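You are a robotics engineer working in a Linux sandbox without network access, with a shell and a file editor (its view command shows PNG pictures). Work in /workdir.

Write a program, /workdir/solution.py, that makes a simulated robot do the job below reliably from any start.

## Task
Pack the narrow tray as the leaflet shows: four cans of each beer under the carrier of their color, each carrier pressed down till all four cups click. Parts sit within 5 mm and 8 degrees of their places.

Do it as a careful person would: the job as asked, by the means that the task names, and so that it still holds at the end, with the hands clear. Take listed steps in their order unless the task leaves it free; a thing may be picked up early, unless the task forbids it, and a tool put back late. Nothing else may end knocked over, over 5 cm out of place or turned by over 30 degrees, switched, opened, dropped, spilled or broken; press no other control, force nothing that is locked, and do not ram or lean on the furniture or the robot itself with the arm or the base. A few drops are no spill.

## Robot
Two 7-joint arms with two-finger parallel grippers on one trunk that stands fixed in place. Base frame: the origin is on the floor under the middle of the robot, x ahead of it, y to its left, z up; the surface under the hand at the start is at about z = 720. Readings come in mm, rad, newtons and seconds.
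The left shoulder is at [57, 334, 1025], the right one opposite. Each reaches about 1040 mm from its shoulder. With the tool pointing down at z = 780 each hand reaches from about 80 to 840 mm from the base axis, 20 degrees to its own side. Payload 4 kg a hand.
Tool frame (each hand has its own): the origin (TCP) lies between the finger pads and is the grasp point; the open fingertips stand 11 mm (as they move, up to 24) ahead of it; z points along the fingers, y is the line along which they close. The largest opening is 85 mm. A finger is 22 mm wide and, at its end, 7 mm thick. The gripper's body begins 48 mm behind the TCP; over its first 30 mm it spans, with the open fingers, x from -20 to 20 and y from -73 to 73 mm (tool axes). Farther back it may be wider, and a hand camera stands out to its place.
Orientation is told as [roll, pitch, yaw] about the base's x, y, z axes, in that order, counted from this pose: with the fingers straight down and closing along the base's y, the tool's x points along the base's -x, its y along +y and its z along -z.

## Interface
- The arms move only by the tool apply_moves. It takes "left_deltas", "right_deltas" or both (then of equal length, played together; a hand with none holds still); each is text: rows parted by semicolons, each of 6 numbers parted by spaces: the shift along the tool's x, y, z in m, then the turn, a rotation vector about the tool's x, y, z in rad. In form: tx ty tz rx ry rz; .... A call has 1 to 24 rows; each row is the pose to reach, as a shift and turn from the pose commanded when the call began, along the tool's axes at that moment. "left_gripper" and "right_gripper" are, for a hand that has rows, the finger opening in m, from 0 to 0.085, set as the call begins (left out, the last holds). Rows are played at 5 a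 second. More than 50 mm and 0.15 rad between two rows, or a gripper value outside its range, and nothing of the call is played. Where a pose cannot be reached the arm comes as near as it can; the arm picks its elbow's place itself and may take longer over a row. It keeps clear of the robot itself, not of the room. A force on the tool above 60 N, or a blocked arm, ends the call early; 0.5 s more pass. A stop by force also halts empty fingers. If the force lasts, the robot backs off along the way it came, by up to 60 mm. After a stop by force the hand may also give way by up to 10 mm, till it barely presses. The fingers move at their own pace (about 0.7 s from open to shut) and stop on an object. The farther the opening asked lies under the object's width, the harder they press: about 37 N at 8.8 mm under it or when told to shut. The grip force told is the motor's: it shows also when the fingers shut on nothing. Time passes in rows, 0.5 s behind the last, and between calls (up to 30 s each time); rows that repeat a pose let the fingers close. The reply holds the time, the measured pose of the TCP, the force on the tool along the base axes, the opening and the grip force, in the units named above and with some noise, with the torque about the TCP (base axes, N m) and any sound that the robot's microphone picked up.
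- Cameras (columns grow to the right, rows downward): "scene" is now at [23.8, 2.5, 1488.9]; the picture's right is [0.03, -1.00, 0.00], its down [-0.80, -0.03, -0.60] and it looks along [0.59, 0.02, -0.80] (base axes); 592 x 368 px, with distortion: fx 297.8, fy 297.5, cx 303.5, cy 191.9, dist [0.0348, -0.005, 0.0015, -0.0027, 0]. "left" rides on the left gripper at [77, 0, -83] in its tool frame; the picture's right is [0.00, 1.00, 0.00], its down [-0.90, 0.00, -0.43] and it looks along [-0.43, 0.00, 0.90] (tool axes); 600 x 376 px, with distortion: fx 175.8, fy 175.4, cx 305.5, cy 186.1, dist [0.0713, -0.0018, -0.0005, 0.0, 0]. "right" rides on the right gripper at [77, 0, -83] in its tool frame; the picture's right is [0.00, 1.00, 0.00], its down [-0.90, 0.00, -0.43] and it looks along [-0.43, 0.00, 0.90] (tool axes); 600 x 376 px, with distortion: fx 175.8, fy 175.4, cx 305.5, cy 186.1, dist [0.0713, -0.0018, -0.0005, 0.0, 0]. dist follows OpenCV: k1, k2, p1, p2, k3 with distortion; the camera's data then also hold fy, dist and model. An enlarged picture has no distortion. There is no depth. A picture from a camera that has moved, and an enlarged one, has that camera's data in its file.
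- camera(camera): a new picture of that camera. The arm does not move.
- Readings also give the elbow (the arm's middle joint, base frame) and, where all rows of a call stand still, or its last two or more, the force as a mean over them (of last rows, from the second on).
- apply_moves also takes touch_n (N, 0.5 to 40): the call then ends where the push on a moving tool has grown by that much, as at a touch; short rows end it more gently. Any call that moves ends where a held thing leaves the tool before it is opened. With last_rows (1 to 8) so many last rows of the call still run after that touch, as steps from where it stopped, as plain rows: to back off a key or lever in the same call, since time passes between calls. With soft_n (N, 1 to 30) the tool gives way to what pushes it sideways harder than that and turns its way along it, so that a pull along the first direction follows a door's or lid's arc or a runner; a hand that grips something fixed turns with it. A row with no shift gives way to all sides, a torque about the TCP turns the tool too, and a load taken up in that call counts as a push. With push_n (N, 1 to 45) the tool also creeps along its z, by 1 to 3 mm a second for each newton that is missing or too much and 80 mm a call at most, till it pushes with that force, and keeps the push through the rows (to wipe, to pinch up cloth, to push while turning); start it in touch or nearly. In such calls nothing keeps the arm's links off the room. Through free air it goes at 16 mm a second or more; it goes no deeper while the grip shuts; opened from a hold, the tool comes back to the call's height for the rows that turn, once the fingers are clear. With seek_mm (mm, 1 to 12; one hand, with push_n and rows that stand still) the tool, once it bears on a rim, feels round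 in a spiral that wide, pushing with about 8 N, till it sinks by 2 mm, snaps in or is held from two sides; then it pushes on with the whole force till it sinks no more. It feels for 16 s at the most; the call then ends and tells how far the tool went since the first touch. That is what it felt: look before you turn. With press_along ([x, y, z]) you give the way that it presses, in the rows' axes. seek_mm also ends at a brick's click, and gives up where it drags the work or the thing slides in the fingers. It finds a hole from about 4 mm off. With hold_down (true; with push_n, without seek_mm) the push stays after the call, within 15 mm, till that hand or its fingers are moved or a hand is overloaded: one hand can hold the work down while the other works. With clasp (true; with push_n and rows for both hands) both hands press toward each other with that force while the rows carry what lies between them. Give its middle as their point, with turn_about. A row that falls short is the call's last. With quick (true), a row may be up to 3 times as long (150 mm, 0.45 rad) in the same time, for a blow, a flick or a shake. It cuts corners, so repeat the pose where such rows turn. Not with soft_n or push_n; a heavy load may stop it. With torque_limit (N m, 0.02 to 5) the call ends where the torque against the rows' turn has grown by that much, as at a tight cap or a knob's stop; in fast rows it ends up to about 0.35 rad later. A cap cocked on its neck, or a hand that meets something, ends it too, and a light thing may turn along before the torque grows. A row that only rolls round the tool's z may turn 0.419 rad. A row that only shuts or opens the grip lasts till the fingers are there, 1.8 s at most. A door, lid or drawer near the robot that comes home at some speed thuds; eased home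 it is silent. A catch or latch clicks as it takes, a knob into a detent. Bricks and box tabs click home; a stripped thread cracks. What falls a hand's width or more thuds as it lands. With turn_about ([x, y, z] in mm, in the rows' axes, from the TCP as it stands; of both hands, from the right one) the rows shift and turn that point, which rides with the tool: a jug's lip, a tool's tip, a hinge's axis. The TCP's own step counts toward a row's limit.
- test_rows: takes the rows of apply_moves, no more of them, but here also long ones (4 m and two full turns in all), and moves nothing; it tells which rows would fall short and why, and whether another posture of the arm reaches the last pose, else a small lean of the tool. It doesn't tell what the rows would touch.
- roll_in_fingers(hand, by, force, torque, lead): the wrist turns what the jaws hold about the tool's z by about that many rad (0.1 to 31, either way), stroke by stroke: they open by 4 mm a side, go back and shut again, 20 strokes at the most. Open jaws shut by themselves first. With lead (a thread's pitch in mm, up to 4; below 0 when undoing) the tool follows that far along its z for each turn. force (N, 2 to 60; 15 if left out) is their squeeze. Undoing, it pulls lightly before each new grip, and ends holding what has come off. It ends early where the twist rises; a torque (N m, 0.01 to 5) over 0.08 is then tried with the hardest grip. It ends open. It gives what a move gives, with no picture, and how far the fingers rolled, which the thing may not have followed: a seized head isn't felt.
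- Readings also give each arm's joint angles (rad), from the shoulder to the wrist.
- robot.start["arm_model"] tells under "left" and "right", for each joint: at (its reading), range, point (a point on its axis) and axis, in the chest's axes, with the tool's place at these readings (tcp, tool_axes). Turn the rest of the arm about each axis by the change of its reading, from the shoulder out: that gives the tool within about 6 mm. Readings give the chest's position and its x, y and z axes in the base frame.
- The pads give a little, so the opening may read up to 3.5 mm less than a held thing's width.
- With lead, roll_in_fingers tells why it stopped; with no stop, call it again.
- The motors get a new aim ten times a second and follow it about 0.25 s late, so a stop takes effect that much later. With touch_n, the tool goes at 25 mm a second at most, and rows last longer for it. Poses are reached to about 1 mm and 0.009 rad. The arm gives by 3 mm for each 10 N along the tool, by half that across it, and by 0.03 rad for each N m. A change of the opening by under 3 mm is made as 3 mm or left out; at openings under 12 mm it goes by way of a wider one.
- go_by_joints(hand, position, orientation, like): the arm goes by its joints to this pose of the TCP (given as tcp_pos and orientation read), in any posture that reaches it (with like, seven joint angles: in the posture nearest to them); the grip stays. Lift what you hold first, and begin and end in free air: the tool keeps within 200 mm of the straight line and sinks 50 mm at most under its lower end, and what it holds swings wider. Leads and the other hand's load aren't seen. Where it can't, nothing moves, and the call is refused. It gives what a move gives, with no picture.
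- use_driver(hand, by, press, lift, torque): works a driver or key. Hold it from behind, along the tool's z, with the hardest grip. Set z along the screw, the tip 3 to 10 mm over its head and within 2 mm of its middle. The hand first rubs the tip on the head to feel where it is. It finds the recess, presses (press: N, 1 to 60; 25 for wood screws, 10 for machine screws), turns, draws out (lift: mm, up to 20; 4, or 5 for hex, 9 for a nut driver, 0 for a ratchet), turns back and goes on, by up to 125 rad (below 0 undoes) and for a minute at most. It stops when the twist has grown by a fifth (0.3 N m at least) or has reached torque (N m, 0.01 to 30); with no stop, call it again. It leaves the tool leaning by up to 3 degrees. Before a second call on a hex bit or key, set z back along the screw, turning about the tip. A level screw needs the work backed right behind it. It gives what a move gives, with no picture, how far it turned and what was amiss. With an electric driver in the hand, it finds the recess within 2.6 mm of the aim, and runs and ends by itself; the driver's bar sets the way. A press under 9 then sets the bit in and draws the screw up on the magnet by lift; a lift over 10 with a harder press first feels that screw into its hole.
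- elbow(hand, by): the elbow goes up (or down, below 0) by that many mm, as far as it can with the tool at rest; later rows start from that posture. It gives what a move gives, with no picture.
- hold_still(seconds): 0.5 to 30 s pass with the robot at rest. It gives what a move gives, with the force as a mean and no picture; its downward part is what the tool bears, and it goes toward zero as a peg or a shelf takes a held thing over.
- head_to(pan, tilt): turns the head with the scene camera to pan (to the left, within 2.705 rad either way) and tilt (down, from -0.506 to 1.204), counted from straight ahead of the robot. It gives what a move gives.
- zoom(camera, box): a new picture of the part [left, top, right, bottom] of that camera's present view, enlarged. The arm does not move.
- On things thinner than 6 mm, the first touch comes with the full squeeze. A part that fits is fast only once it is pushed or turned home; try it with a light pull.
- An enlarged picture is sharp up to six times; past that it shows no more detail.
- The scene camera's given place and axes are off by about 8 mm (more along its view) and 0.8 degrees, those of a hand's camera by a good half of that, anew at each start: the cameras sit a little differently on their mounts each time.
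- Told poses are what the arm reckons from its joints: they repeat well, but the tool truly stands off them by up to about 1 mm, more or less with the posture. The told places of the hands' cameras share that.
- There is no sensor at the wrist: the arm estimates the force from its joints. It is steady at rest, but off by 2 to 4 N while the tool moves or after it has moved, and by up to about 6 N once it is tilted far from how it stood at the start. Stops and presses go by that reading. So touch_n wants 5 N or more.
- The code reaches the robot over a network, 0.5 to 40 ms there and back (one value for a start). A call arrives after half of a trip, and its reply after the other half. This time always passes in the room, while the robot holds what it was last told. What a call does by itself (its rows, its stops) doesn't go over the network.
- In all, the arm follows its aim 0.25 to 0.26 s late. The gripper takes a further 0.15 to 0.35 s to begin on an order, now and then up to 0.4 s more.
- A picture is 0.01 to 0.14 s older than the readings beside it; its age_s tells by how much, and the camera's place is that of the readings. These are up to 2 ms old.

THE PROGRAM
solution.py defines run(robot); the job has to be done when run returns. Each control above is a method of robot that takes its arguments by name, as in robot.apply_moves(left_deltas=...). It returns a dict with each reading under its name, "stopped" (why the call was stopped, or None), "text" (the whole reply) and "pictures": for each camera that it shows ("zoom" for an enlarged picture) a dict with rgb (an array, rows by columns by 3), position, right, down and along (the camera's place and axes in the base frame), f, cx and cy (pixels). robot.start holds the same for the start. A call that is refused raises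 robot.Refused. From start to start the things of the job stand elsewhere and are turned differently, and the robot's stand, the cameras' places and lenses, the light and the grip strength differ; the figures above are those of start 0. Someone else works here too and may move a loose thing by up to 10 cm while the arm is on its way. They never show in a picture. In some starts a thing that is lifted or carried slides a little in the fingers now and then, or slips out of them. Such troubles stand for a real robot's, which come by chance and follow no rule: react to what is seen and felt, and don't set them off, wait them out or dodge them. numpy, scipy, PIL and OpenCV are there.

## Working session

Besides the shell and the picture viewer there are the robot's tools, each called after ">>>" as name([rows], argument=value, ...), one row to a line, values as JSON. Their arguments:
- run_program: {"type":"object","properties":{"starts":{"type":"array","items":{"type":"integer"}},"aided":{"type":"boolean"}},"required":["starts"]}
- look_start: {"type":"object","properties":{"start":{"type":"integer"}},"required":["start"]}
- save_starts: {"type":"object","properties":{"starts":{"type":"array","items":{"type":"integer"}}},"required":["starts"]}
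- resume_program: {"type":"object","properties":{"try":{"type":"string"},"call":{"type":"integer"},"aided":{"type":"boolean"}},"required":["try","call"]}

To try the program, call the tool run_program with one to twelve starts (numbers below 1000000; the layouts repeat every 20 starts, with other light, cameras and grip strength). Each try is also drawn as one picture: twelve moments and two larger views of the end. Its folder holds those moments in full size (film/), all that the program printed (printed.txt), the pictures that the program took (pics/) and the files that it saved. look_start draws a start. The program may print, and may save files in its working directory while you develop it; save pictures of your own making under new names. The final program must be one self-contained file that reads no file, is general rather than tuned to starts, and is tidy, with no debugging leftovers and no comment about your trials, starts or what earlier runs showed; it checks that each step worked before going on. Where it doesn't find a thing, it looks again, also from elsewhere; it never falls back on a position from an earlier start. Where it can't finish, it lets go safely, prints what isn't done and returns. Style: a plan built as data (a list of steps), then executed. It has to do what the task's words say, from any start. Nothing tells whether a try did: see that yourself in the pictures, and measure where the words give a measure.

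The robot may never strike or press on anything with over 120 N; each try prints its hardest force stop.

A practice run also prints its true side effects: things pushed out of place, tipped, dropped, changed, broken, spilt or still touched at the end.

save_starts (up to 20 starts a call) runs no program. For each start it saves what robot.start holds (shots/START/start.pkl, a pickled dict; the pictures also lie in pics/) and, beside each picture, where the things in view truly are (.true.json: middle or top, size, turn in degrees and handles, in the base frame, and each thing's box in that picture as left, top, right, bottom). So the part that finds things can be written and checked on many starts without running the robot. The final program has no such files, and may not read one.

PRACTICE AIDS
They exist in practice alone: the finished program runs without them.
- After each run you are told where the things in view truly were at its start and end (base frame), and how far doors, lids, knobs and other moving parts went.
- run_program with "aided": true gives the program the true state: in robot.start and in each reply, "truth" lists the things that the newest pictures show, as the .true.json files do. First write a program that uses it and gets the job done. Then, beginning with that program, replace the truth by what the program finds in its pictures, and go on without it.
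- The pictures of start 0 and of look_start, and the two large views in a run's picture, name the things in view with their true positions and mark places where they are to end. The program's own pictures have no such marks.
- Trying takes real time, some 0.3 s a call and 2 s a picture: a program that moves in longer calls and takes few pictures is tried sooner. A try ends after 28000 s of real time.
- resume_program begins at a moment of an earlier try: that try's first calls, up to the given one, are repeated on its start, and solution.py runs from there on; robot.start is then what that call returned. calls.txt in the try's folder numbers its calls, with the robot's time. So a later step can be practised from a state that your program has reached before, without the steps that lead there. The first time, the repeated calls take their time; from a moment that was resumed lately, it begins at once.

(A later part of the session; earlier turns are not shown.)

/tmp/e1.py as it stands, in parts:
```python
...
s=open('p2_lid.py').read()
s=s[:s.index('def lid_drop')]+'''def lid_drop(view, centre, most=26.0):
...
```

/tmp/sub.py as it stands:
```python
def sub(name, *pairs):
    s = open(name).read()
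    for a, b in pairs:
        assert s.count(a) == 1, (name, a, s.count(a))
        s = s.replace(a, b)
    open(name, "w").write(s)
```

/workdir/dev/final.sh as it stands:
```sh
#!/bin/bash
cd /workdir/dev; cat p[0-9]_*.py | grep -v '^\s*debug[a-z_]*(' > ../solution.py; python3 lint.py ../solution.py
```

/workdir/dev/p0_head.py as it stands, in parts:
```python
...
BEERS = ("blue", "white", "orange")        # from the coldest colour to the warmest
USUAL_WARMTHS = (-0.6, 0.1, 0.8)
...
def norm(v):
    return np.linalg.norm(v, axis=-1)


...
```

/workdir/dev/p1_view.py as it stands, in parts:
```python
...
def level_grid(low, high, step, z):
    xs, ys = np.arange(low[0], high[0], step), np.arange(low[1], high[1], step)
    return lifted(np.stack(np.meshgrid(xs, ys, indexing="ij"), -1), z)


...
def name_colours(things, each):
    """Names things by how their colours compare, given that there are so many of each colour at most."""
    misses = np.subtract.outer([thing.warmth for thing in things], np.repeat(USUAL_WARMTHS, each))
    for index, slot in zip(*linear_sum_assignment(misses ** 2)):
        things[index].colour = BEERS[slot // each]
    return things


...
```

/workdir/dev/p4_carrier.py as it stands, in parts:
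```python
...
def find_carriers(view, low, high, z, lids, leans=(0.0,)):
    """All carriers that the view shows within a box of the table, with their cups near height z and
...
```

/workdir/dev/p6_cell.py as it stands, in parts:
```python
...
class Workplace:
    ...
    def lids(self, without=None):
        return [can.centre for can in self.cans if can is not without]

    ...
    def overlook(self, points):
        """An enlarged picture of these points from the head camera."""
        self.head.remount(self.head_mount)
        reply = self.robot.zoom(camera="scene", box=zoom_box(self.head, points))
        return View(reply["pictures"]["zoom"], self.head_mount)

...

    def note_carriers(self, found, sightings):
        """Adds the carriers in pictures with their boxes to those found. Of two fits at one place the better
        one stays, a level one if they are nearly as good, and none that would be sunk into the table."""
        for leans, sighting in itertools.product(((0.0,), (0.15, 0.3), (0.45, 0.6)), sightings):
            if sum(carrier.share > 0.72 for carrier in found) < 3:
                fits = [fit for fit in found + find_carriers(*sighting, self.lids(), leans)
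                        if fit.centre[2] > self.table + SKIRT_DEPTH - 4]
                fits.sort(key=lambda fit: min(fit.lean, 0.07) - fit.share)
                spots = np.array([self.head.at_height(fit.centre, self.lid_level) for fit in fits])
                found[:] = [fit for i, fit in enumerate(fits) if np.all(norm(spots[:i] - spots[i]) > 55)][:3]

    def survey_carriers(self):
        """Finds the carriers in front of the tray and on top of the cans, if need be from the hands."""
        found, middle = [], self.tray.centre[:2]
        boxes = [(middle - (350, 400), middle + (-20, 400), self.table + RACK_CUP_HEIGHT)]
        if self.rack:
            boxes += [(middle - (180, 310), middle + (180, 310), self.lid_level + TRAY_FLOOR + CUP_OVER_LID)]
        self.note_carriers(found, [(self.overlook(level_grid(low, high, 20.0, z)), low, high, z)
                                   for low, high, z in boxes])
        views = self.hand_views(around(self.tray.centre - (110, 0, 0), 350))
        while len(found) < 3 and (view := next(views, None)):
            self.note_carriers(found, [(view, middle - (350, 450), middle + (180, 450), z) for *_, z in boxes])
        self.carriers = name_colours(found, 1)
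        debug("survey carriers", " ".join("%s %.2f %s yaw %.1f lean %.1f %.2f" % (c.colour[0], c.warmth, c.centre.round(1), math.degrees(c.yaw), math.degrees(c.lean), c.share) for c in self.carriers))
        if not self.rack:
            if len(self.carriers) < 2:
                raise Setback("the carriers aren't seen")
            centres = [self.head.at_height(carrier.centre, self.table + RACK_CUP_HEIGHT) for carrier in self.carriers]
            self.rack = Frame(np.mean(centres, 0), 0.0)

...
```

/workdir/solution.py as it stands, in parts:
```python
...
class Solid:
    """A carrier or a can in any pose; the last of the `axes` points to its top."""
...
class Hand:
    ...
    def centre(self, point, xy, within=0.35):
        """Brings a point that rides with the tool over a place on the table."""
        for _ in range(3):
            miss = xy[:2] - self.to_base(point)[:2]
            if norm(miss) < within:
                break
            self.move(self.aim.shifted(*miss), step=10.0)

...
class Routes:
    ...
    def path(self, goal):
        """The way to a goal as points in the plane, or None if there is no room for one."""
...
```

```bash
cd /workdir/dev; cat p9_carriers.py p9_plan.py; cat e25.py res.py dbg.py
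```

```text
# ---------------------------------------------------------------- putting the carriers on

RING_OPEN, RING_GRIP = 54.0, 24.0
CARRIER_CLEARANCE = RING_HEIGHT + SKIRT_DEPTH + 12
PRESSES = (28.0, 1.6), (40.0, 1.6), (40.0, 3.2)    # force and mm a row; a faster push ends harder


def tip_pose(point, opening, yaw, tilt, ground=UP):
    """The pose with the fingertips' middle over a point and their lowest edge in the plane through it
    that has the normal `ground`."""
    pose = Pose(point, yaw, tilt)
    across = np.abs(ground @ pose.axes[:, :2]) @ [11, opening / 2 + 7]
    return pose.shifted(*ground * across - pose.axes[:, 2] * fingertip(opening))


def ring_pose(carrier, yaw, tilt):
    """The pose in which the fingers hold a carrier's ring, tilted so far from the ring's axis."""
    normal = carrier.axes[:, 2]
    slope = math.atan2(-normal[:2] @ unit(yaw), normal[2])
    return tip_pose(carrier.centre + 1.5 * normal, 2 * RING_RADIUS, yaw, tilt + slope, normal)


def easiest_way(place, poses_for, opening, ground=UP):
    """The hand, and the poses that `poses_for(yaw, tilt)` gives, that lie best in reach and clear of
    the cans, the fingers closing along a plane with the normal `ground`."""
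    outline, lids, options = gripper_outline(opening), place.lids(), []
    yaws, tilts = np.radians(np.arange(-150, 151, 7.5)), np.radians([0, 8, 15, 22])
    for hand, yaw, tilt in itertools.product(place.hands, yaws, tilts):
        poses = poses_for(yaw, tilt)
        slack = min(map(hand.slack, poses))
        gap = min(place.gaps(pose.place + outline @ pose.axes.T, lids).min() for pose in poses[:2]) if slack > 0 else 0
        if gap > 2:
            askew = max(0, abs(ground @ poses[0].axes[:, 1]) - 0.03)
            cost = max(0, 50 - slack) / 10 + 10 * tilt + 0.5 * abs(yaw) + max(0, 20 - gap) / 5 + 60 * askew
            options.append((cost, hand, poses))
    for _, hand, poses in sorted(options, key=lambda option: option[0])[:12]:
        if hand.reaches(*poses):
            return hand, poses
    raise Setback("the carrier is out of reach")


def carrier_seat(place, group):
    """Where a carrier fits best on its four cans."""
    slots = [place.slot(2 * group + column, row) for column, row in ((0, 0), (0, 1), (1, 1), (1, 0))]
    lids = [min(place.lids(), key=lambda lid: norm(lid - slot)) for slot in slots]
    frame = fitted_frame(CORNERS, lids, lids[0][2] + CUP_OVER_LID)
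    return level_solid(frame.centre, frame.yaw)


def turn_onto(seat, carrier):
    return wrapped(seat.yaw - carrier.yaw, math.pi / 2)


def carrier_of(place, group):
    return next((carrier for carrier in place.carriers if carrier.colour == place.beers[group]), None)


def carrier_is_laid(place, group):
    carrier, seat = carrier_of(place, group), carrier_seat(place, group)
    return place.clicks(group) > 0 or bool(carrier) and carrier.lean < 0.05 and abs(turn_onto(seat, carrier)) < 0.05 \
        and norm(place.head.at_height(carrier.centre, seat.centre[2]) - seat.centre) < 3.8


def sight_carrier(place, hand, known):
    """The carrier as the hand's camera sees it from close by."""
    view = hand.look(around(known.centre, 90))
    guesses = [known.nudged(shift * (view.place - known.centre)) for shift in (0, 0.06, -0.06)]
    carrier = best_fit(fit_carrier(view, guess, place.lids(), 7.0) for guess in guesses)
    if not carrier:
        raise Setback("the carrier isn't where it was")
    debug(" sighted", carrier.centre - known.centre, math.degrees(carrier.yaw - known.yaw), math.degrees(carrier.lean), carrier.share)
    return carrier


def in_tool_axes(hand, carrier):
    return Solid(hand.to_tool(carrier.centre), hand.measured()[1].T @ carrier.axes)


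def sight_held_carrier(hand):
    """How the carrier sits in the fingers now; it may have turned or slid there."""
    axes = hand.measured()[1]
    known = Solid(hand.to_base(hand.load.centre), axes @ hand.load.axes)
    changes = sorted(trial_grid((0.36, 0.18), (0.3, 0.15), (4, 4)), key=lambda change: norm(change * [1, 1, 0.02]))
    guesses = [known.nudged(slide * axes[:, 2], turn * UP + pitch * axes[:, 1]) for turn, pitch, slide in changes]
    view = hand.look(around(known.centre, 90))
    carrier = best_fit(fit_carrier(view, guess, (), 5.0) for guess in guesses)
    if not carrier:
        raise Setback("the carrier isn't seen in the fingers")
    debug(" held", carrier.centre - known.centre, math.degrees(carrier.yaw - known.yaw), np.degrees(carrier.axes[:2, 2]), carrier.share)
    hand.load = in_tool_axes(hand, carrier)
    return carrier


def pick_carrier(place, group):
    """Takes a carrier by its ring; gives the hand and the poses that bring it over its cans. They cross
    the pack's edge by the shortest way, since a carrier that slips there would tumble."""
    known, seat = carrier_of(place, group), carrier_seat(place, group)
    if not known:
        raise Setback(f"the {place.beers[group]} carrier isn't seen")
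    crossing = np.clip(place.tray.to_own(known.centre), -2 * PITCH, 2 * PITCH) * (0, 1)

    def poses_for(yaw, tilt):
        pick, drop = ring_pose(known, yaw, tilt), ring_pose(seat, yaw + turn_onto(seat, known), tilt)
        top = max(drop.place[2] + CARRIER_CLEARANCE, pick.place[2] + 20) + 65 * math.sin(known.lean)
        over = drop.at(top)
        return [pick.shifted(*80 * known.axes[:, 2]), pick, pick.at(top),
                over.shifted(*place.tray.to_base(crossing) - seat.centre[:2]), over, drop]

    hand, (hover, pick, _, *onward, drop) = easiest_way(place, poses_for, RING_OPEN, known.axes[:, 2])
    debug("lay", hand.name, place.beers[group], known.centre, seat.centre, np.degrees([pick.yaw, drop.yaw, pick.tilt]), "t", hand.reply["time_s"])
    hand.move(hover.at(max(hover.place[2], place.lid_level + 90)), hover, opening=RING_OPEN)
    carrier = sight_carrier(place, hand, known)
    pick = ring_pose(carrier, pick.yaw, drop.tilt)
    hand.move(pick.shifted(*22 * carrier.axes[:, 2]))
    if hand.feel(pick, 8.0, 4.0) and hand.aim.place[2] > pick.place[2] + 4:
        raise Setback("the fingers met something on the way down to the ring")
    hand.take(in_tool_axes(hand, carrier), RING_GRIP, 2 * RING_RADIUS)
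    return hand, onward


def square_carrier(hand, seat):
    """Holds the carrier level and square, a little above its seat."""
    for _ in range(3):
        carrier = sight_held_carrier(hand)
        normal, turn = carrier.axes[:, 2], turn_onto(seat, carrier)
        pitch = math.atan2(normal[:2] @ unit(hand.aim.yaw), normal[2])
        pose = Pose(seat.centre + lifted(-hand.bias, 16.0), hand.aim.yaw + turn, hand.aim.tilt + pitch)
        pose = pose.shifted(*-pose.axes @ hand.load.centre)
        hand.move(pose.at(hand.aim.place[2]), pose, step=12.0)
        if math.hypot(turn, pitch) < 0.03:
            break
    hand.centre(hand.load.centre, seat.centre[:2] - hand.bias)


def lay_carrier(place, group):
    """Lays a carrier on its four cans; where it catches on their rims, it is squared anew."""
    (hand, way), seat = pick_carrier(place, group), carrier_seat(place, group)
    hand.carry(way, 48.0)
    for tries_left in (2, 1, 0):
        square_carrier(hand, seat)
        touched = hand.feel(hand.aim.shifted(z=-24), 7.0, 2.0)
        height = hand.to_base(hand.load.centre)[2] - seat.centre[2]
        debug(" laid", touched, hand.to_base(hand.load.centre) - seat.centre, hand.bias)
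        if touched and (height < 5 or not tries_left):
            break
        hand.move(hand.aim.shifted(z=22 - height))
    else:
        raise Setback("the carrier didn't meet the cans")
    hand.load = None
    hand.grip(RING_OPEN)
    hand.move(hand.aim.shifted(z=40), step=15.0)
    place.survey()
    if not carrier_is_laid(place, group):
        raise Setback(f"the {place.beers[group]} carrier doesn't lie square on its cans")


def carrier_is_pressed(place, group):
    return place.clicks(group) >= 4


def press_carrier(place, group):
    """Presses on each cup with the shut fingers, harder if need be, and counts the clicks."""
    seat = carrier_seat(place, group)
    cups = seat.to_base(lifted(CORNERS, 0.0))
    hand, poses = easiest_way(place, lambda yaw, tilt: [tip_pose(cup + 25 * UP, 0, yaw, tilt) for cup in cups], 0.0)
    debug("press", hand.name, place.beers[group], np.degrees([poses[0].yaw, poses[0].tilt]), "t", hand.reply["time_s"])
    hand.move(poses[0].shifted(z=50), opening=0.0)
    for (force, step), above in itertools.product(PRESSES, poses):
        if force > PRESSES[0][0] and carrier_is_pressed(place, group):
            break
        cup = above.shifted(z=-25)
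        hand.move(above, cup.shifted(z=14))
        if not hand.feel(cup.shifted(z=-6), 6.0, 2.5) or hand.aim.place[2] > cup.place[2] + 4:
            debug("  cup height", hand.aim.place[2] - cup.place[2])
            raise Setback("a cup doesn't lie on its can")
        debug("  cup at", hand.reading("tcp_pos") - cup.place)
        hand.feel(hand.aim.shifted(z=-38), force, step)
        debug("  cup", force, hand.reading("tcp_pos") - cup.place, place.clicks(group))
        hand.move(above)
    hand.move(hand.aim.shifted(z=40))
    place.survey()
    if not carrier_is_pressed(place, group):
        raise Setback(f"only {place.clicks(group)} cups of the {place.beers[group]} carrier have clicked")

# ---------------------------------------------------------------- the plan

MOST_TRIES, MOST_MOVES = 10, 120


@dataclass
class Step:
    what: str
    act: Callable
    done: Callable
    details: tuple = ()


def hands_are_free(place):
    return not any(hand.load for hand in place.hands)


def free_hands(place):
    """Puts back what a hand still holds after a setback, and opens the fingers."""
    for hand in place.hands:
        if hand.load:
            radius, opening = (CAN_RADIUS, JUST_OPEN) if isinstance(hand.load, HeldCan) else (RING_RADIUS, RING_OPEN)
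            if hand.holds(2 * radius):
                hand.put_back()
            hand.load = None
            hand.grip(opening)


def hand_is_clear(place, hand):
    return not hand.load and place.is_parked(hand)


def clear_hand(place, hand):
    """Parks a hand; what it still holds is first let down where it is."""
    if hand.load:
        hand.load = None
        hand.feel(hand.aim.at(place.table + RACK_CUP_HEIGHT), 6.0)
        hand.grip(JUST_OPEN)
    place.park(hand)


def build_plan():
    plan = [Step("put down what the hands hold", free_hands, hands_are_free),
            Step("learn how the cameras sit", Workplace.calibrate, lambda place: place.calibrated),
            Step("look the table over", Workplace.survey, lambda place: place.surveyed),
            Step("read the leaflet", Workplace.read_leaflet, lambda place: place.beers),
            Step("have all twelve cans standing", stand_can_up, lambda place: len(place.cans) >= 12)]
    plan += [Step(f"stand two cans of their beer in column {column + 1} of the tray",
                  pack_column, column_is_packed, (column,)) for column in range(6)]
    for group, name in enumerate(("left", "middle", "right")):
        plan += [Step(f"lay its carrier on the {name} four cans", lay_carrier, carrier_is_laid, (group,)),
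                 Step(f"press the {name} carrier till four cups click", press_carrier, carrier_is_pressed, (group,))]
    return plan


def attempt(place, step):
    """Acts on a step once; tells whether that went without a setback."""
    try:
        step.act(place, *step.details)
    except (Setback, place.robot.Refused, ValueError, LookupError) as trouble:
        print(f"Setback while trying to {step.what}: {trouble}")
        debug_trace()
        place.surveyed = False
        return False
    return True


def execute(place, plan):
    """Keeps doing the first step that isn't done; gives the steps that are left if it has to give up."""
    setbacks = [0] * len(plan)
    for move in itertools.count():
        index = next((i for i, step in enumerate(plan) if not step.done(place, *step.details)), len(plan))
        if index == len(plan) or setbacks[index] == MOST_TRIES or move == MOST_MOVES:
            return plan[index:]
        setbacks[index] += not attempt(place, plan[index])


def run(robot):
    place = Workplace(robot)
    left_over = execute(place, build_plan())
    for hand in place.hands:
        left_over += execute(place, [Step(f"get the {hand.name} hand clear", clear_hand, hand_is_clear, (hand,))])
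    for step in left_over:
        print(f"Not done: {step.what}")
    if not left_over:
        print("The tray is packed and all twelve cups have clicked.")
    debug_end(place)

DROPS = {0: [-48.0], 1: [-85.0], 2: [-20.0]}
_pick = pick_carrier
def pick_carrier(place, group):
    hand, way = _pick(place, group)
    if DROPS.get(group):
        x = DROPS[group].pop(0)
        rows = hand.rows([hand.aim.at(way[0].place[2])] * 2 + way, 48.0, 0.13)
        fine = hand.rows([hand.aim.at(way[0].place[2])] + way, 4.0, 0.13)
        stop = next(r for r in fine if place.tray.to_own(r.place)[0] > x)
        hand.move(rows[0].at(way[0].place[2]), stop)
        print("SABOTAGE group", group, hand.reading("tcp_pos"))
        hand.play([hand.aim] * 6, 54.0)
        hand.load = None
        raise Setback("let go on purpose")
    return hand, way

def run(robot):
    place = resumed(robot, 101, "068_start101")
    place.calibrated = True
    place.beers = ["orange", "blue", "white"]
    place.leaflet = level_solid([662.2, 22.31, 722.54], math.radians(-3.526))
    place.rack = Frame(np.array([305.0, 10.0, 751.0]), 0.0)
    place.tray = Frame(np.array([494.12, 33.74, 778.74]), math.radians(-8.797))
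    place.cans = name_colours(place.cans, 4)
    print([s.what for s in execute(place, build_plan())])

def resumed(robot, start, run_dir):
    import pickle, re
    first = pickle.load(open(f"/workdir/shots/{start}/start.pkl", "rb"))
    now = robot.start if "left_tcp_pos" in robot.start else robot.hold_still(seconds=0.5)
    robot.start = first
    place = Workplace(robot)
    lines = open(f"/workdir/runs/{run_dir}/printed.txt").read().split("\n")
    table, head, hands = eval([l for l in lines if l.startswith("CAL")][0][4:])
    place.table, place.head_mount = float(table), np.array(head)
    for hand, mount in zip(place.hands, hands):
        hand.mount, hand.reply = np.array(mount), now
        hand.aim = hand.measured_pose()
    place.head = View(robot.camera(camera="scene")["pictures"]["scene"])
    number = lambda l: list(map(float, re.findall(r"-?\d+\.?\d*", l)))
    n = number([l for l in lines if l.startswith("survey tray")][1])
    place.tray = Frame(np.array(n[:3]), math.radians(n[3]))
    n = number([l for l in lines if l.startswith("survey cans")][0])
    o = place.tray_outline()
    place.note_lids(place.cans, place.overlook(o), o.min(0)[:2] - 60, o.max(0)[:2] + 60)
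    return place


def debug(*a):
    np.set_printoptions(precision=2, suppress=True, linewidth=200)
    print(*[round(float(x), 3) if isinstance(x, (float, np.floating)) else x for x in a])

KNOWN = ("time_s", "left", "right", "chest", "head pan")
def debug_reply(reply):
    extra = [l for l in reply["text"].split("\n") if (not l.startswith(KNOWN) or l.startswith(("left hand", "right hand"))) and "as much as was asked" not in l]
    if extra:
        print("  REPLY t=%.1f" % reply["time_s"], " | ".join(extra))

def debug_end(place):
    if place.tray:
        place.overlook(place.tray_outline())
    place.robot.camera(camera="scene")

def debug_trace():
    import sys, traceback
    if not isinstance(sys.exc_info()[1], Setback):
        print("TRACE", traceback.format_exc())
```

```bash
cd /workdir/dev; cat p4_a_solid.py; grep -n "name_colours\|USUAL_WARMTHS" p*.py; grep -n "survey carriers\|SABOTAGE\|Setback" ../runs/073*/printed.txt | cut -c1-260 | head -40
```

```text
# ---------------------------------------------------------------- things that may lean

@dataclass
class Solid:
    """A carrier or a can in any pose; the last of the `axes` points to its top."""
    centre: np.ndarray
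    axes: np.ndarray
    share: float = 0.0
    warmth: float = 0.0
    colour: str = ""

    @property
    def yaw(self):
        return bearing(self.axes[:2, 0] + [self.axes[1, 1], -self.axes[0, 1]])

    @property
    def lean(self):
        return math.acos(np.clip(self.axes[2, 2], -1, 1))

    def to_base(self, points):
        return self.centre + points @ self.axes.T

    def to_own(self, points):
        return (points - self.centre) @ self.axes

    def nudged(self, shift=0.0, turn=(0.0, 0.0, 0.0)):
        return replace(self, centre=self.centre + shift, axes=Rotation.from_rotvec(turn).as_matrix() @ self.axes)


def level_solid(centre, yaw):
    return Solid(np.array(centre, float), np.eye(3)).nudged(turn=yaw * UP)


def solid_edges(view, solid, outline, lids):
    """The edges that `outline` gives for the camera's place, as points, tangents and signs in the solid's
    own axes. The parameters are shifts along x, y and the line of sight, and three turns."""
    own, tangents, signs = (np.concatenate(part) for part in zip(*outline(solid.to_own(view.place))))
    points = solid.to_base(own)
    rays = points - view.place

    def apparent(motion):
        return motion[..., :2] - motion[..., 2:] * rays[:, :2] / rays[:, 2:]

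    normals = turned(apparent(tangents @ solid.axes.T), -math.pi / 2)
    normals /= norm(normals)[:, None] + 1e-9
    motions = [*np.eye(3)[:2], (view.place - solid.centre) / 70]
    motions += [np.cross(axis, points - solid.centre) / 50 for axis in np.eye(3)]
    design = np.stack([(apparent(motion) * normals).sum(1) for motion in motions], 1)
    return Edges(points, normals, signs, design, view.sees(points, lids))


def fit_solid(view, solid, outline, lids, search):
    """Lays a solid's outline on the picture's edges; its `share` tells how much of it is there."""
    blur, step = max(0.6, 0.9 * view.grain(solid.centre)), max(1.0, search / 5)
    coarse = trial_grid((search, step), (search, step), (3, 1.5), (0, 1), (0, 1), (search, step))
    for trials in (coarse, *[trial_grid(*[(size, size)] * 6) for size in (2.0, 1.5, 1.0)], np.zeros((1, 6))):
        edges = solid_edges(view, solid, outline, lids)
        change, found = match_edges(view, edges, trials, blur, 0.015)
        solid = solid.nudged([*change[:2], 0] + (view.place - solid.centre) * change[2] / 70, change[3:] / 50)
        solid.share = found.sum() / max(edges.visible.sum(), 80)
        if solid.share < 0.25:
            break
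    return solid


def best_fit(fits):
    """The best of the fits that aren't None; a good one ends the search."""
    best = None
    for fit in filter(None, fits):
        best = fit if not best or fit.share > best.share else best
        if best.share > 0.75:
            break
    return best
p0_head.py:19:USUAL_WARMTHS = (-0.6, 0.1, 0.8)
p1_view.py:119:def name_colours(things, each):
p1_view.py:121:    misses = np.subtract.outer([thing.warmth for thing in things], np.repeat(USUAL_WARMTHS, each))
p6_cell.py:313:        self.cans = name_colours(found, 4)
p6_cell.py:364:        self.carriers = name_colours(found, 1)
1:survey carriers w 0.08 [305.9 175.2 750.1] yaw 0.1 lean 0.1 0.88 b -0.71 [ 308.  -154.5  746.2] yaw 0.2 lean 0.8 0.83 o 1.30 [309.3  10.8 742.3] yaw 0.3 lean 1.0 0.71
5:SABOTAGE group 0 [440.2  -8.5 943.6]
6:Setback while trying to lay its carrier on the left four cans: let go on purpose
7:survey carriers o 1.07 [440.5  -7.8 889.4] yaw -6.0 lean 0.4 0.92 w 0.09 [305.9 175.2 750.1] yaw 0.1 lean 0.0 0.88 b -0.70 [ 308.  -154.6  746. ] yaw 0.2 lean 0.9 0.80
13:survey carriers w 0.08 [305.9 175.1 750.1] yaw 0.1 lean 0.1 0.89 o 0.74 [515.5 166.3 882.5] yaw -8.2 lean 0.1 0.86 b -0.70 [ 307.8 -154.4  746.7] yaw 0.3 lean 0.9 0.82
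27:survey carriers w 0.08 [306.  175.2 750. ] yaw 0.1 lean 0.1 0.88 o 0.74 [517.3 165.1 881.1] yaw -7.7 lean 0.1 0.82 b -0.71 [ 307.8 -154.5  746.5] yaw 0.3 lean 0.9 0.83
31:SABOTAGE group 1 [ 383.8 -129.2  942.9]
32:Setback while trying to lay its carrier on the middle four cans: let go on purpose
33:survey carriers o 0.73 [519.8 166.  878. ] yaw -7.7 lean 0.5 0.94 w 0.08 [306.3 175.3 749. ] yaw 0.2 lean 0.2 0.88 b -0.77 [225.1 -95.7 756.4] yaw 45.3 lean 38.0 0.59
35:Setback while trying to lay its carrier on the middle four cans: the carrier is out of reach
36:survey carriers o 0.74 [519.8 165.9 878.2] yaw -7.7 lean 0.3 0.95 b 0.08 [306.2 175.2 749.1] yaw 0.2 lean 0.3 0.90 w 0.24 [461.8 -93.7 876.8] yaw -16.3 lean 16.0 0.65
42:survey carriers b 0.03 [493.7  33.5 883.8] yaw -9.3 lean 0.2 0.96 w 0.73 [519.6 165.9 878.5] yaw -7.7 lean 0.3 0.92 o 0.86 [504.3  98.8 886.4] yaw -10.1 lean 4.8 0.59
70:survey carriers b 0.03 [496.2  30.2 883.2] yaw -9.1 lean 0.2 0.96 w 1.12 [519.4 167.9 877. ] yaw -8.0 lean 1.1 0.97 o 1.20 [504.2  99.8 884.9] yaw -7.8 lean 7.9 0.59
72:Setback while trying to press the middle carrier till four cups click: only 0 cups of the blue carrier have clicked
78:Setback while trying to look the table over: the tray isn't seen
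84:Setback while trying to look the table over: the tray isn't seen
90:Setback while trying to look the table over: the tray isn't seen
125:Setback while trying to have all twelve cans standing: a can is missing
131:Setback while trying to look the table over: the tray isn't seen
165:Setback while trying to have all twelve cans standing: a can is missing
171:Setback while trying to look the table over: the tray isn't seen
177:Setback while trying to look the table over: the tray isn't seen
183:Setback while trying to look the table over: the tray isn't seen
189:Setback while trying to look the table over: the tray isn't seen
195:Setback while trying to look the table over: the tray isn't seen
201:Setback while trying to look the table over: the tray isn't seen
```

```bash
cd /workdir/dev; python3 - <<'EOF'
exec(open('/tmp/sub.py').read())
sub('p1_view.py', ('''def name_colours(things, each):
    """Names things by how their colours compare, given that there are so many of each colour at most."""
    misses = np.subtract.outer([thing.warmth for thing in things], np.repeat(USUAL_WARMTHS, each))
    for index, slot in zip(*linear_sum_assignment(misses ** 2)):
        things[index].colour = BEERS[slot // each]
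    return things
''', '''def named_cans(cans):
    """Names cans by how their colours compare, given that there are four of each beer at most."""
    misses = np.subtract.outer([can.warmth for can in cans], np.repeat(CAN_WARMTHS, 4))
    for index, slot in zip(*linear_sum_assignment(misses ** 2)):
        cans[index].colour = BEERS[slot // 4]
    return cans
'''))
sub('p0_head.py', ('USUAL_WARMTHS = (-0.6, 0.1, 0.8)', 'CAN_WARMTHS, CARRIER_WARMTHS = (-0.6, 0.1, 0.8), (-0.6, 0.0, 0.6)'))
open('p4_carrier.py','a').write('''

def named_carriers(fits):
    """The best fit for each beer's carrier; a beer whose colour no fit comes near is left out."""
    tones = np.clip([fit.warmth for fit in fits], CARRIER_WARMTHS[0], CARRIER_WARMTHS[-1])
    misses = np.abs(np.subtract.outer(CARRIER_WARMTHS, tones))
    merits = (misses < 0.4) * (np.array([fit.share for fit in fits]) - 0.2 * misses)
    return [replace(fits[index], colour=BEERS[beer])
            for beer, index in zip(*linear_sum_assignment(-merits)) if merits[beer, index]]
''')
sub('p6_cell.py', ('name_colours(found, 4)', 'named_cans(found)'),
 ('''    def note_carriers(self, found, sightings):
        """Adds the carriers in pictures with their boxes to those found. Of two fits at one place the better
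        one stays, a level one if they are nearly as good, and none that would be sunk into the table."""''',
  '''    def note_carriers(self, sightings):
        """Takes note of the carriers in pictures with their boxes. Of two fits at one place the better one
        stays, a level one if they are nearly as good, and none that would be sunk into the table."""'''),
 ('''            if sum(carrier.share > 0.72 for carrier in found) < 3:
                fits = [fit for fit in found + find_carriers(*sighting, self.lids(), leans)''',
  '''            if sum(carrier.share > 0.72 for carrier in self.carriers) < 3:
                fits = [fit for fit in self.carriers + find_carriers(*sighting, self.lids(), leans)'''),
 ('''                found[:] = [fit for i, fit in enumerate(fits) if np.all(norm(spots[:i] - spots[i]) > 55)][:3]''',
  '''                self.carriers = named_carriers([fit for i, fit in enumerate(fits)
                                                if np.all(norm(spots[:i] - spots[i]) > 55)])'''),
 ('''        found, middle = [], self.tray.centre[:2]
''', '''        self.carriers, middle = [], self.tray.centre[:2]
'''),
 ('''        self.note_carriers(found, [(self.overlook(level_grid(low, high, 20.0, z)), low, high, z)
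                                   for low, high, z in boxes])''',
  '''        self.note_carriers([(self.overlook(level_grid(low, high, 20.0, z)), low, high, z) for low, high, z in boxes])'''),
 ('''        while len(found) < 3 and (view := next(views, None)):
            self.note_carriers(found, [(view, middle - (350, 450), middle + (180, 450), z) for *_, z in boxes])
        self.carriers = name_colours(found, 1)
''', '''        while len(self.carriers) < 3 and (view := next(views, None)):
            self.note_carriers([(view, middle - (350, 450), middle + (180, 450), z) for *_, z in boxes])
'''))
sub('e25.py', ('name_colours(place.cans, 4)', 'named_cans(place.cans)'))
EOF
./build.sh res.py e25.py; python3 - <<'EOF'
import sys; sys.path.insert(0,'/workdir')
import solution as s, numpy as np
F=lambda w,sh: s.Solid(np.zeros(3), np.eye(3), sh, w)
for fits in ([], [F(.08,.9)], [F(.74,.95),F(.08,.9),F(.24,.65)], [F(.03,.96),F(.73,.92),F(.86,.59)], [F(-.25,.9),F(-.7,.8),F(.3,.7)], [F(.16,.9),F(-.52,.8),F(.47,.65)],[F(.3,.9),F(-.3,.8),F(.9,.65),F(0,.6)]):
    print([(c.colour,c.warmth) for c in s.named_carriers(fits)])
EOF
```

```text
[]
[('white', 0.08)]
[('white', 0.08), ('orange', 0.74)]
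[('white', 0.03), ('orange', 0.73)]
[('blue', -0.7), ('white', -0.25), ('orange', 0.3)]
[('blue', -0.52), ('white', 0.16), ('orange', 0.47)]
[('blue', -0.3), ('white', 0.3), ('orange', 0.9)]
```

>>> resume_program(try="068_start101", call=437)

```text
start 101: the program ran to its end; ended at 913 s after 195 calls; force stops 0; side effects: case top pale is still touched; picture: runs/074_start101/film.png
truly, at the start (base frame, mm): 
truly, at the end (base frame, mm): narrow can tray middle [494.0, 33.0, 750.0], turned 81.0 degrees; orange can carrier middle [517.0, 165.0, 883.0], turned -98.0 degrees; blue can carrier middle [221.0, -87.0, 736.0], turned -179.0 degrees; white can carrier middle [305.0, 175.0, 751.0], turned -90.0 degrees; amber ale can middle [489.0, 202.0, 802.0], turned -17.0 degrees; amber ale can middle [555.0, 193.0, 802.0], turned -101.0 degrees; amber ale can middle [479.0, 137.0, 802.0], turned 13.0 degrees; amber ale can middle [545.0, 127.0, 802.0], turned 35.0 degrees; pale ale can middle [466.0, 71.0, 802.0], turned 65.0 degrees; pale ale can middle [533.0, 60.0, 802.0], turned 1.0 degrees; pale ale can middle [523.0, -5.0, 802.0], turned -165.0 degrees; pale ale can middle [455.0, 6.0, 802.0], turned 40.0 degrees; wheat beer can middle [444.0, -60.0, 802.0], turned -172.0 degrees; wheat beer can middle [512.0, -71.0, 802.0], turned -167.0 degrees; wheat beer can middle [500.0, -138.0, 802.0], turned -125.0 degrees; wheat beer can middle [435.0, -127.0, 802.0], turned 146.0 degrees
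.3 165.4 879.4] yaw -8.1 lean 0.3 0.89
survey full [494.96  33.03 778.74] -9.049 12 o[ 0.6 -1.3] o[ 0.5 -0.1] o[ 1.6 -1.1] o[1.5 0.2] b[0.1 0. ] b[ 0.4 -0.8] b[-0.7  0.8] b[0.8 0.4] w[-0.9  0.8] w[0.5 0.8] w[0.3 0.4] w[-1.  -0.1]
lay left blue [216.53 -86.18 754.46] [495.15  33.13 883.64] [-30.   -39.61  12.91] t 724.5
Setback while trying to lay its carrier on the middle four cans: the carrier isn't where it was
survey carriers w 0.08 [306.2 175.3 749.3] yaw 0.2 lean 0.3 0.89 o 0.72 [520.2 166.  878.3] yaw -8.1 lean 0.3 0.95
survey full [494.94  33.1  778.74] -9.03 12 o[ 0.6 -1.3] o[ 0.4 -0. ] o[ 1.7 -0.8] o[1.5 0.4] b[ 0.2 -0. ] b[ 0.5 -0.8] b[-0.7  0.7] b[0.9 0.4] w[-0.9  0.8] w[0.5 0.7] w[0.3 0.4] w[-1.  -0.1]
Setback while trying to lay its carrier on the middle four cans: the blue carrier isn't seen
survey carriers w 0.08 [306.3 175.3 748.9] yaw 0.2 lean 0.2 0.90 o 0.72 [520.  165.8 878.5] yaw -8.1 lean 0.4 0.93
survey full [494.94  33.07 778.74] -9.031 12 o[ 0.6 -1.4] o[ 0.4 -0. ] o[ 1.6 -0.9] o[1.5 0.3] b[0.2 0. ] b[ 0.5 -0.8] b[-0.7  0.8] b[0.9 0.4] w[-0.9  0.8] w[0.5 0.7] w[0.3 0.4] w[-1.  -0.1]
Setback while trying to lay its carrier on the middle four cans: the blue carrier isn't seen
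survey carriers w 0.08 [306.3 175.3 749. ] yaw 0.2 lean 0.2 0.89 o 0.73 [519.9 165.8 878.6] yaw -8.1 lean 0.3 0.94
survey full [494.94  33.08 778.74] -9.032 12 o[ 0.6 -1.3] o[ 0.5 -0. ] o[ 1.6 -0.9] o[1.5 0.3] b[0.2 0. ] b[ 0.5 -0.8] b[-0.7  0.7] b[0.9 0.4] w[-0.9  0.8] w[0.5 0.7] w[0.3 0.4] w[-1.  -0.1]
Setback while trying to lay its carrier on the middle four cans: the blue carrier isn't seen
survey carriers w 0.08 [306.2 175.3 749.1] yaw 0.1 lean 0.2 0.88 o 0.74 [519.7 165.7 878.9] yaw -8.0 lean 0.2 0.92
survey full [494.96  33.08 778.74] -9.04 12 o[ 0.6 -1.3] o[0.4 0. ] o[ 1.7 -0.9] o[1.5 0.3] b[0.1 0. ] b[ 0.4 -0.8] b[-0.7  0.7] b[0.8 0.4] w[-0.9  0.8] w[0.5 0.7] w[0.3 0.4] w[-1.  -0.1]
Setback while trying to lay its carrier on the middle four cans: the blue carrier isn't seen
survey carriers w 0.08 [306.3 175.3 749. ] yaw 0.2 lean 0.2 0.90 o 0.74 [520.3 165.9 878.1] yaw -8.0 lean 0.4 0.92
survey full [494.94  33.07 778.74] -9.034 12 o[ 0.6 -1.4] o[ 0.4 -0. ] o[ 1.7 -0.9] o[1.5 0.4] b[0.2 0. ] b[ 0.5 -0.8] b[-0.7  0.7] b[0.9 0.4] w[-0.9  0.8] w[0.5 0.7] w[0.3 0.4] w[-1.  -0.1]
['lay its carrier on the middle four cans', 'press the middle carrier till four cups click', 'lay its carrier on the right four cans', 'press the right carrier till four cups click']
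```

View /workdir/runs/074_start101/film.png

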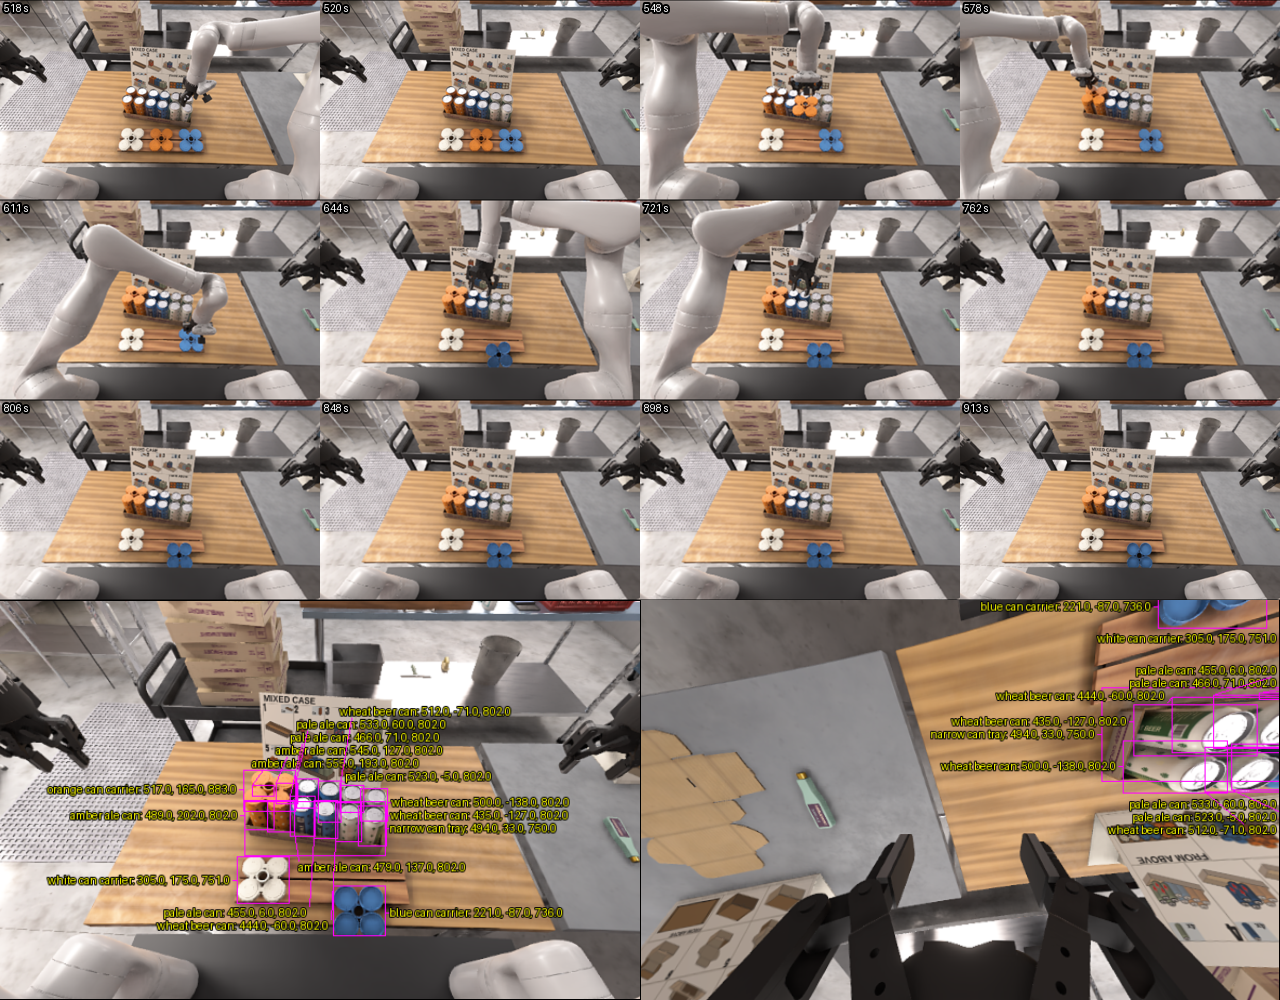

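```bash
cd /workdir; grep -v "^survey full\|^  cup\|REPLY" runs/074*/printed.txt | cut -c1-230
```

```text
survey carriers b -0.71 [ 308.  -154.5  746.2] yaw 0.2 lean 0.8 0.83 w 0.08 [306.  175.2 750. ] yaw 0.1 lean 0.1 0.88 o 1.30 [309.1  10.8 742.6] yaw 0.3 lean 1.0 0.71
lay left orange [309.15  10.77 742.55] [515.5  166.07 883.64] [ 0.   -8.4   0.61] t 520.5
 sighted [-4.   -0.85  7.68] -0.233 0.143 0.851
SABOTAGE group 0 [440.6  -9.5 943.6]
Setback while trying to lay its carrier on the left four cans: let go on purpose
survey carriers b -0.71 [ 307.9 -154.6  746.3] yaw 0.3 lean 0.9 0.81 w 0.09 [305.9 175.1 750.3] yaw 0.1 lean 0.0 0.87 o 1.08 [440.   -9.  889.6] yaw -6.2 lean 0.3 0.88
lay left orange [439.97  -8.96 889.59] [515.5  166.07 883.64] [ 0.   -1.81  0.14] t 542.5
 sighted [-0.86 -0.76  1.82] -0.047 0.293 0.846
 held [ 0.28  0.13 -1.47] -0.221 [-0.01  0.27] 0.754
 laid True [-0.2  -0.46 -0.2 ] [0. 0.]
survey carriers b -0.70 [ 307.8 -154.5  746.5] yaw 0.3 lean 0.9 0.82 w 0.08 [305.9 175.1 750.2] yaw 0.1 lean 0.1 0.88 o 0.74 [516.3 166.4 882.3] yaw -8.5 lean 0.1 0.84
press left orange [0. 0.] t 566.8
survey carriers b -0.71 [ 308.  -154.6  746.4] yaw 0.3 lean 0.9 0.82 w 0.08 [306.1 175.1 749.9] yaw 0.1 lean 0.1 0.87 o 0.73 [518.  165.  880.9] yaw -8.0 lean 0.1 0.81
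lay left blue [ 307.98 -154.57  746.42] [495.14  33.13 883.64] [ 0.   -9.66  0.6 ] t 604.2
 sighted [-3.41 -0.56  4.15] -0.131 0.086 0.854
SABOTAGE group 1 [ 384.3 -129.   943.8]
Setback while trying to lay its carrier on the middle four cans: let go on purpose
survey carriers w 0.08 [306.2 175.3 749.2] yaw 0.2 lean 0.2 0.88 o 0.90 [519.6 166.7 878. ] yaw -8.7 lean 1.1 0.97
Setback while trying to lay its carrier on the middle four cans: the blue carrier isn't seen
survey carriers w 0.08 [306.2 175.3 749. ] yaw 0.2 lean 0.2 0.90 o 0.73 [520.3 165.9 878. ] yaw -8.0 lean 0.3 0.92
Setback while trying to lay its carrier on the middle four cans: the blue carrier isn't seen
survey carriers w 0.09 [306.3 175.3 748.9] yaw 0.1 lean 0.2 0.88 o 0.73 [520.  165.8 878.6] yaw -8.0 lean 0.3 0.94
Setback while trying to lay its carrier on the middle four cans: the blue carrier isn't seen
survey carriers w 0.08 [306.3 175.3 749. ] yaw 0.1 lean 0.2 0.89 o 1.10 [518.8 169.5 876.5] yaw -8.6 lean 1.1 0.96
Setback while trying to lay its carrier on the middle four cans: the blue carrier isn't seen
survey carriers b -0.80 [216.5 -86.2 754.5] yaw 0.2 lean 12.9 0.59 w 0.08 [306.  175.1 749.9] yaw 0.1 lean 0.1 0.88 o 0.74 [519.3 165.4 879.4] yaw -8.1 lean 0.3 0.89
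lay left blue [216.53 -86.18 754.46] [495.15  33.13 883.64] [-30.   -39.61  12.91] t 724.5
Setback while trying to lay its carrier on the middle four cans: the carrier isn't where it was
survey carriers w 0.08 [306.2 175.3 749.3] yaw 0.2 lean 0.3 0.89 o 0.72 [520.2 166.  878.3] yaw -8.1 lean 0.3 0.95
Setback while trying to lay its carrier on the middle four cans: the blue carrier isn't seen
survey carriers w 0.08 [306.3 175.3 748.9] yaw 0.2 lean 0.2 0.90 o 0.72 [520.  165.8 878.5] yaw -8.1 lean 0.4 0.93
Setback while trying to lay its carrier on the middle four cans: the blue carrier isn't seen
survey carriers w 0.08 [306.3 175.3 749. ] yaw 0.2 lean 0.2 0.89 o 0.73 [519.9 165.8 878.6] yaw -8.1 lean 0.3 0.94
Setback while trying to lay its carrier on the middle four cans: the blue carrier isn't seen
survey carriers w 0.08 [306.2 175.3 749.1] yaw 0.1 lean 0.2 0.88 o 0.74 [519.7 165.7 878.9] yaw -8.0 lean 0.2 0.92
Setback while trying to lay its carrier on the middle four cans: the blue carrier isn't seen
survey carriers w 0.08 [306.3 175.3 749. ] yaw 0.2 lean 0.2 0.90 o 0.74 [520.3 165.9 878.1] yaw -8.0 lean 0.4 0.92
['lay its carrier on the middle four cans', 'press the middle carrier till four cups click', 'lay its carrier on the right four cans', 'press the right carrier till four cups click']
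```

```bash
cd /workdir/dev; ./final.sh; mkdir -p old/v56; cp p*.py old/v56/; cp ../solution.py old/v56/solution_final.py; md5sum ../solution.py; wc -l ../solution.py; awk 'length>120' ../solution.py | wc -l; diff old/v55/solution_final.py ../solution.py
```

```text
2112 lines; debug mentions 0
3d2b80a54e20c0b3e0a2ba3d84802c33  ../solution.py
2111 ../solution.py
0
19c19
< USUAL_WARMTHS = (-0.6, 0.1, 0.8)
---
> CAN_WARMTHS, CARRIER_WARMTHS = (-0.6, 0.1, 0.8), (-0.6, 0.0, 0.6)
200,202c200,202
< def name_colours(things, each):
<     """Names things by how their colours compare, given that there are so many of each colour at most."""
<     misses = np.subtract.outer([thing.warmth for thing in things], np.repeat(USUAL_WARMTHS, each))
---
> def named_cans(cans):
>     """Names cans by how their colours compare, given that there are four of each beer at most."""
>     misses = np.subtract.outer([can.warmth for can in cans], np.repeat(CAN_WARMTHS, 4))
204,205c204,205
<         things[index].colour = BEERS[slot // each]
<     return things
---
>         cans[index].colour = BEERS[slot // 4]
>     return cans
609a610,618
> def named_carriers(fits):
>     """The best fit for each beer's carrier; a beer whose colour no fit comes near is left out."""
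>     tones = np.clip([fit.warmth for fit in fits], CARRIER_WARMTHS[0], CARRIER_WARMTHS[-1])
>     misses = np.abs(np.subtract.outer(CARRIER_WARMTHS, tones))
>     merits = (misses < 0.4) * (np.array([fit.share for fit in fits]) - 0.2 * misses)
>     return [replace(fits[index], colour=BEERS[beer])
>             for beer, index in zip(*linear_sum_assignment(-merits)) if merits[beer, index]]
> 
> 
1240c1249
<         self.cans = name_colours(found, 4)
---
>         self.cans = named_cans(found)
1267,1269c1276,1278
<     def note_carriers(self, found, sightings):
<         """Adds the carriers in pictures with their boxes to those found, level ones first; of two fits at
<         one place the better one stays, and none that would be sunk into the table."""
---
>     def note_carriers(self, sightings):
>         """Takes note of the carriers in pictures with their boxes. Of two fits at one place the better one
>         stays, a level one if they are nearly as good, and none that would be sunk into the table."""
1271,1273c1280,1283
<             if sum(carrier.share > 0.72 for carrier in found) < 3:
<                 fits = sorted(found + find_carriers(*sighting, self.lids(), leans), key=lambda fit: -fit.share)
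<                 fits = [fit for fit in fits if fit.centre[2] > self.table + SKIRT_DEPTH - 4]
---
>             if sum(carrier.share > 0.72 for carrier in self.carriers) < 3:
>                 fits = [fit for fit in self.carriers + find_carriers(*sighting, self.lids(), leans)
>                         if fit.centre[2] > self.table + SKIRT_DEPTH - 4]
>                 fits.sort(key=lambda fit: min(fit.lean, 0.07) - fit.share)
1275c1285,1286
<                 found[:] = [fit for i, fit in enumerate(fits) if np.all(norm(spots[:i] - spots[i]) > 55)][:3]
---
>                 self.carriers = named_carriers([fit for i, fit in enumerate(fits)
>                                                 if np.all(norm(spots[:i] - spots[i]) > 55)])
1279c1290
<         found, middle = [], self.tray.centre[:2]
---
>         self.carriers, middle = [], self.tray.centre[:2]
1283,1284c1294
<         self.note_carriers(found, [(self.overlook(level_grid(low, high, 20.0, z)), low, high, z)
<                                    for low, high, z in boxes])
---
>         self.note_carriers([(self.overlook(level_grid(low, high, 20.0, z)), low, high, z) for low, high, z in boxes])
1286,1288c1296,1297
<         while len(found) < 3 and (view := next(views, None)):
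<             self.note_carriers(found, [(view, middle - (350, 450), middle + (180, 450), z) for *_, z in boxes])
<         self.carriers = name_colours(found, 1)
---
>         while len(self.carriers) < 3 and (view := next(views, None)):
>             self.note_carriers([(view, middle - (350, 450), middle + (180, 450), z) for *_, z in boxes])
2020c2029
< MOST_TRIES, MOST_MOVES = 6, 90
---
> MOST_TRIES, MOST_MOVES = 10, 120
```

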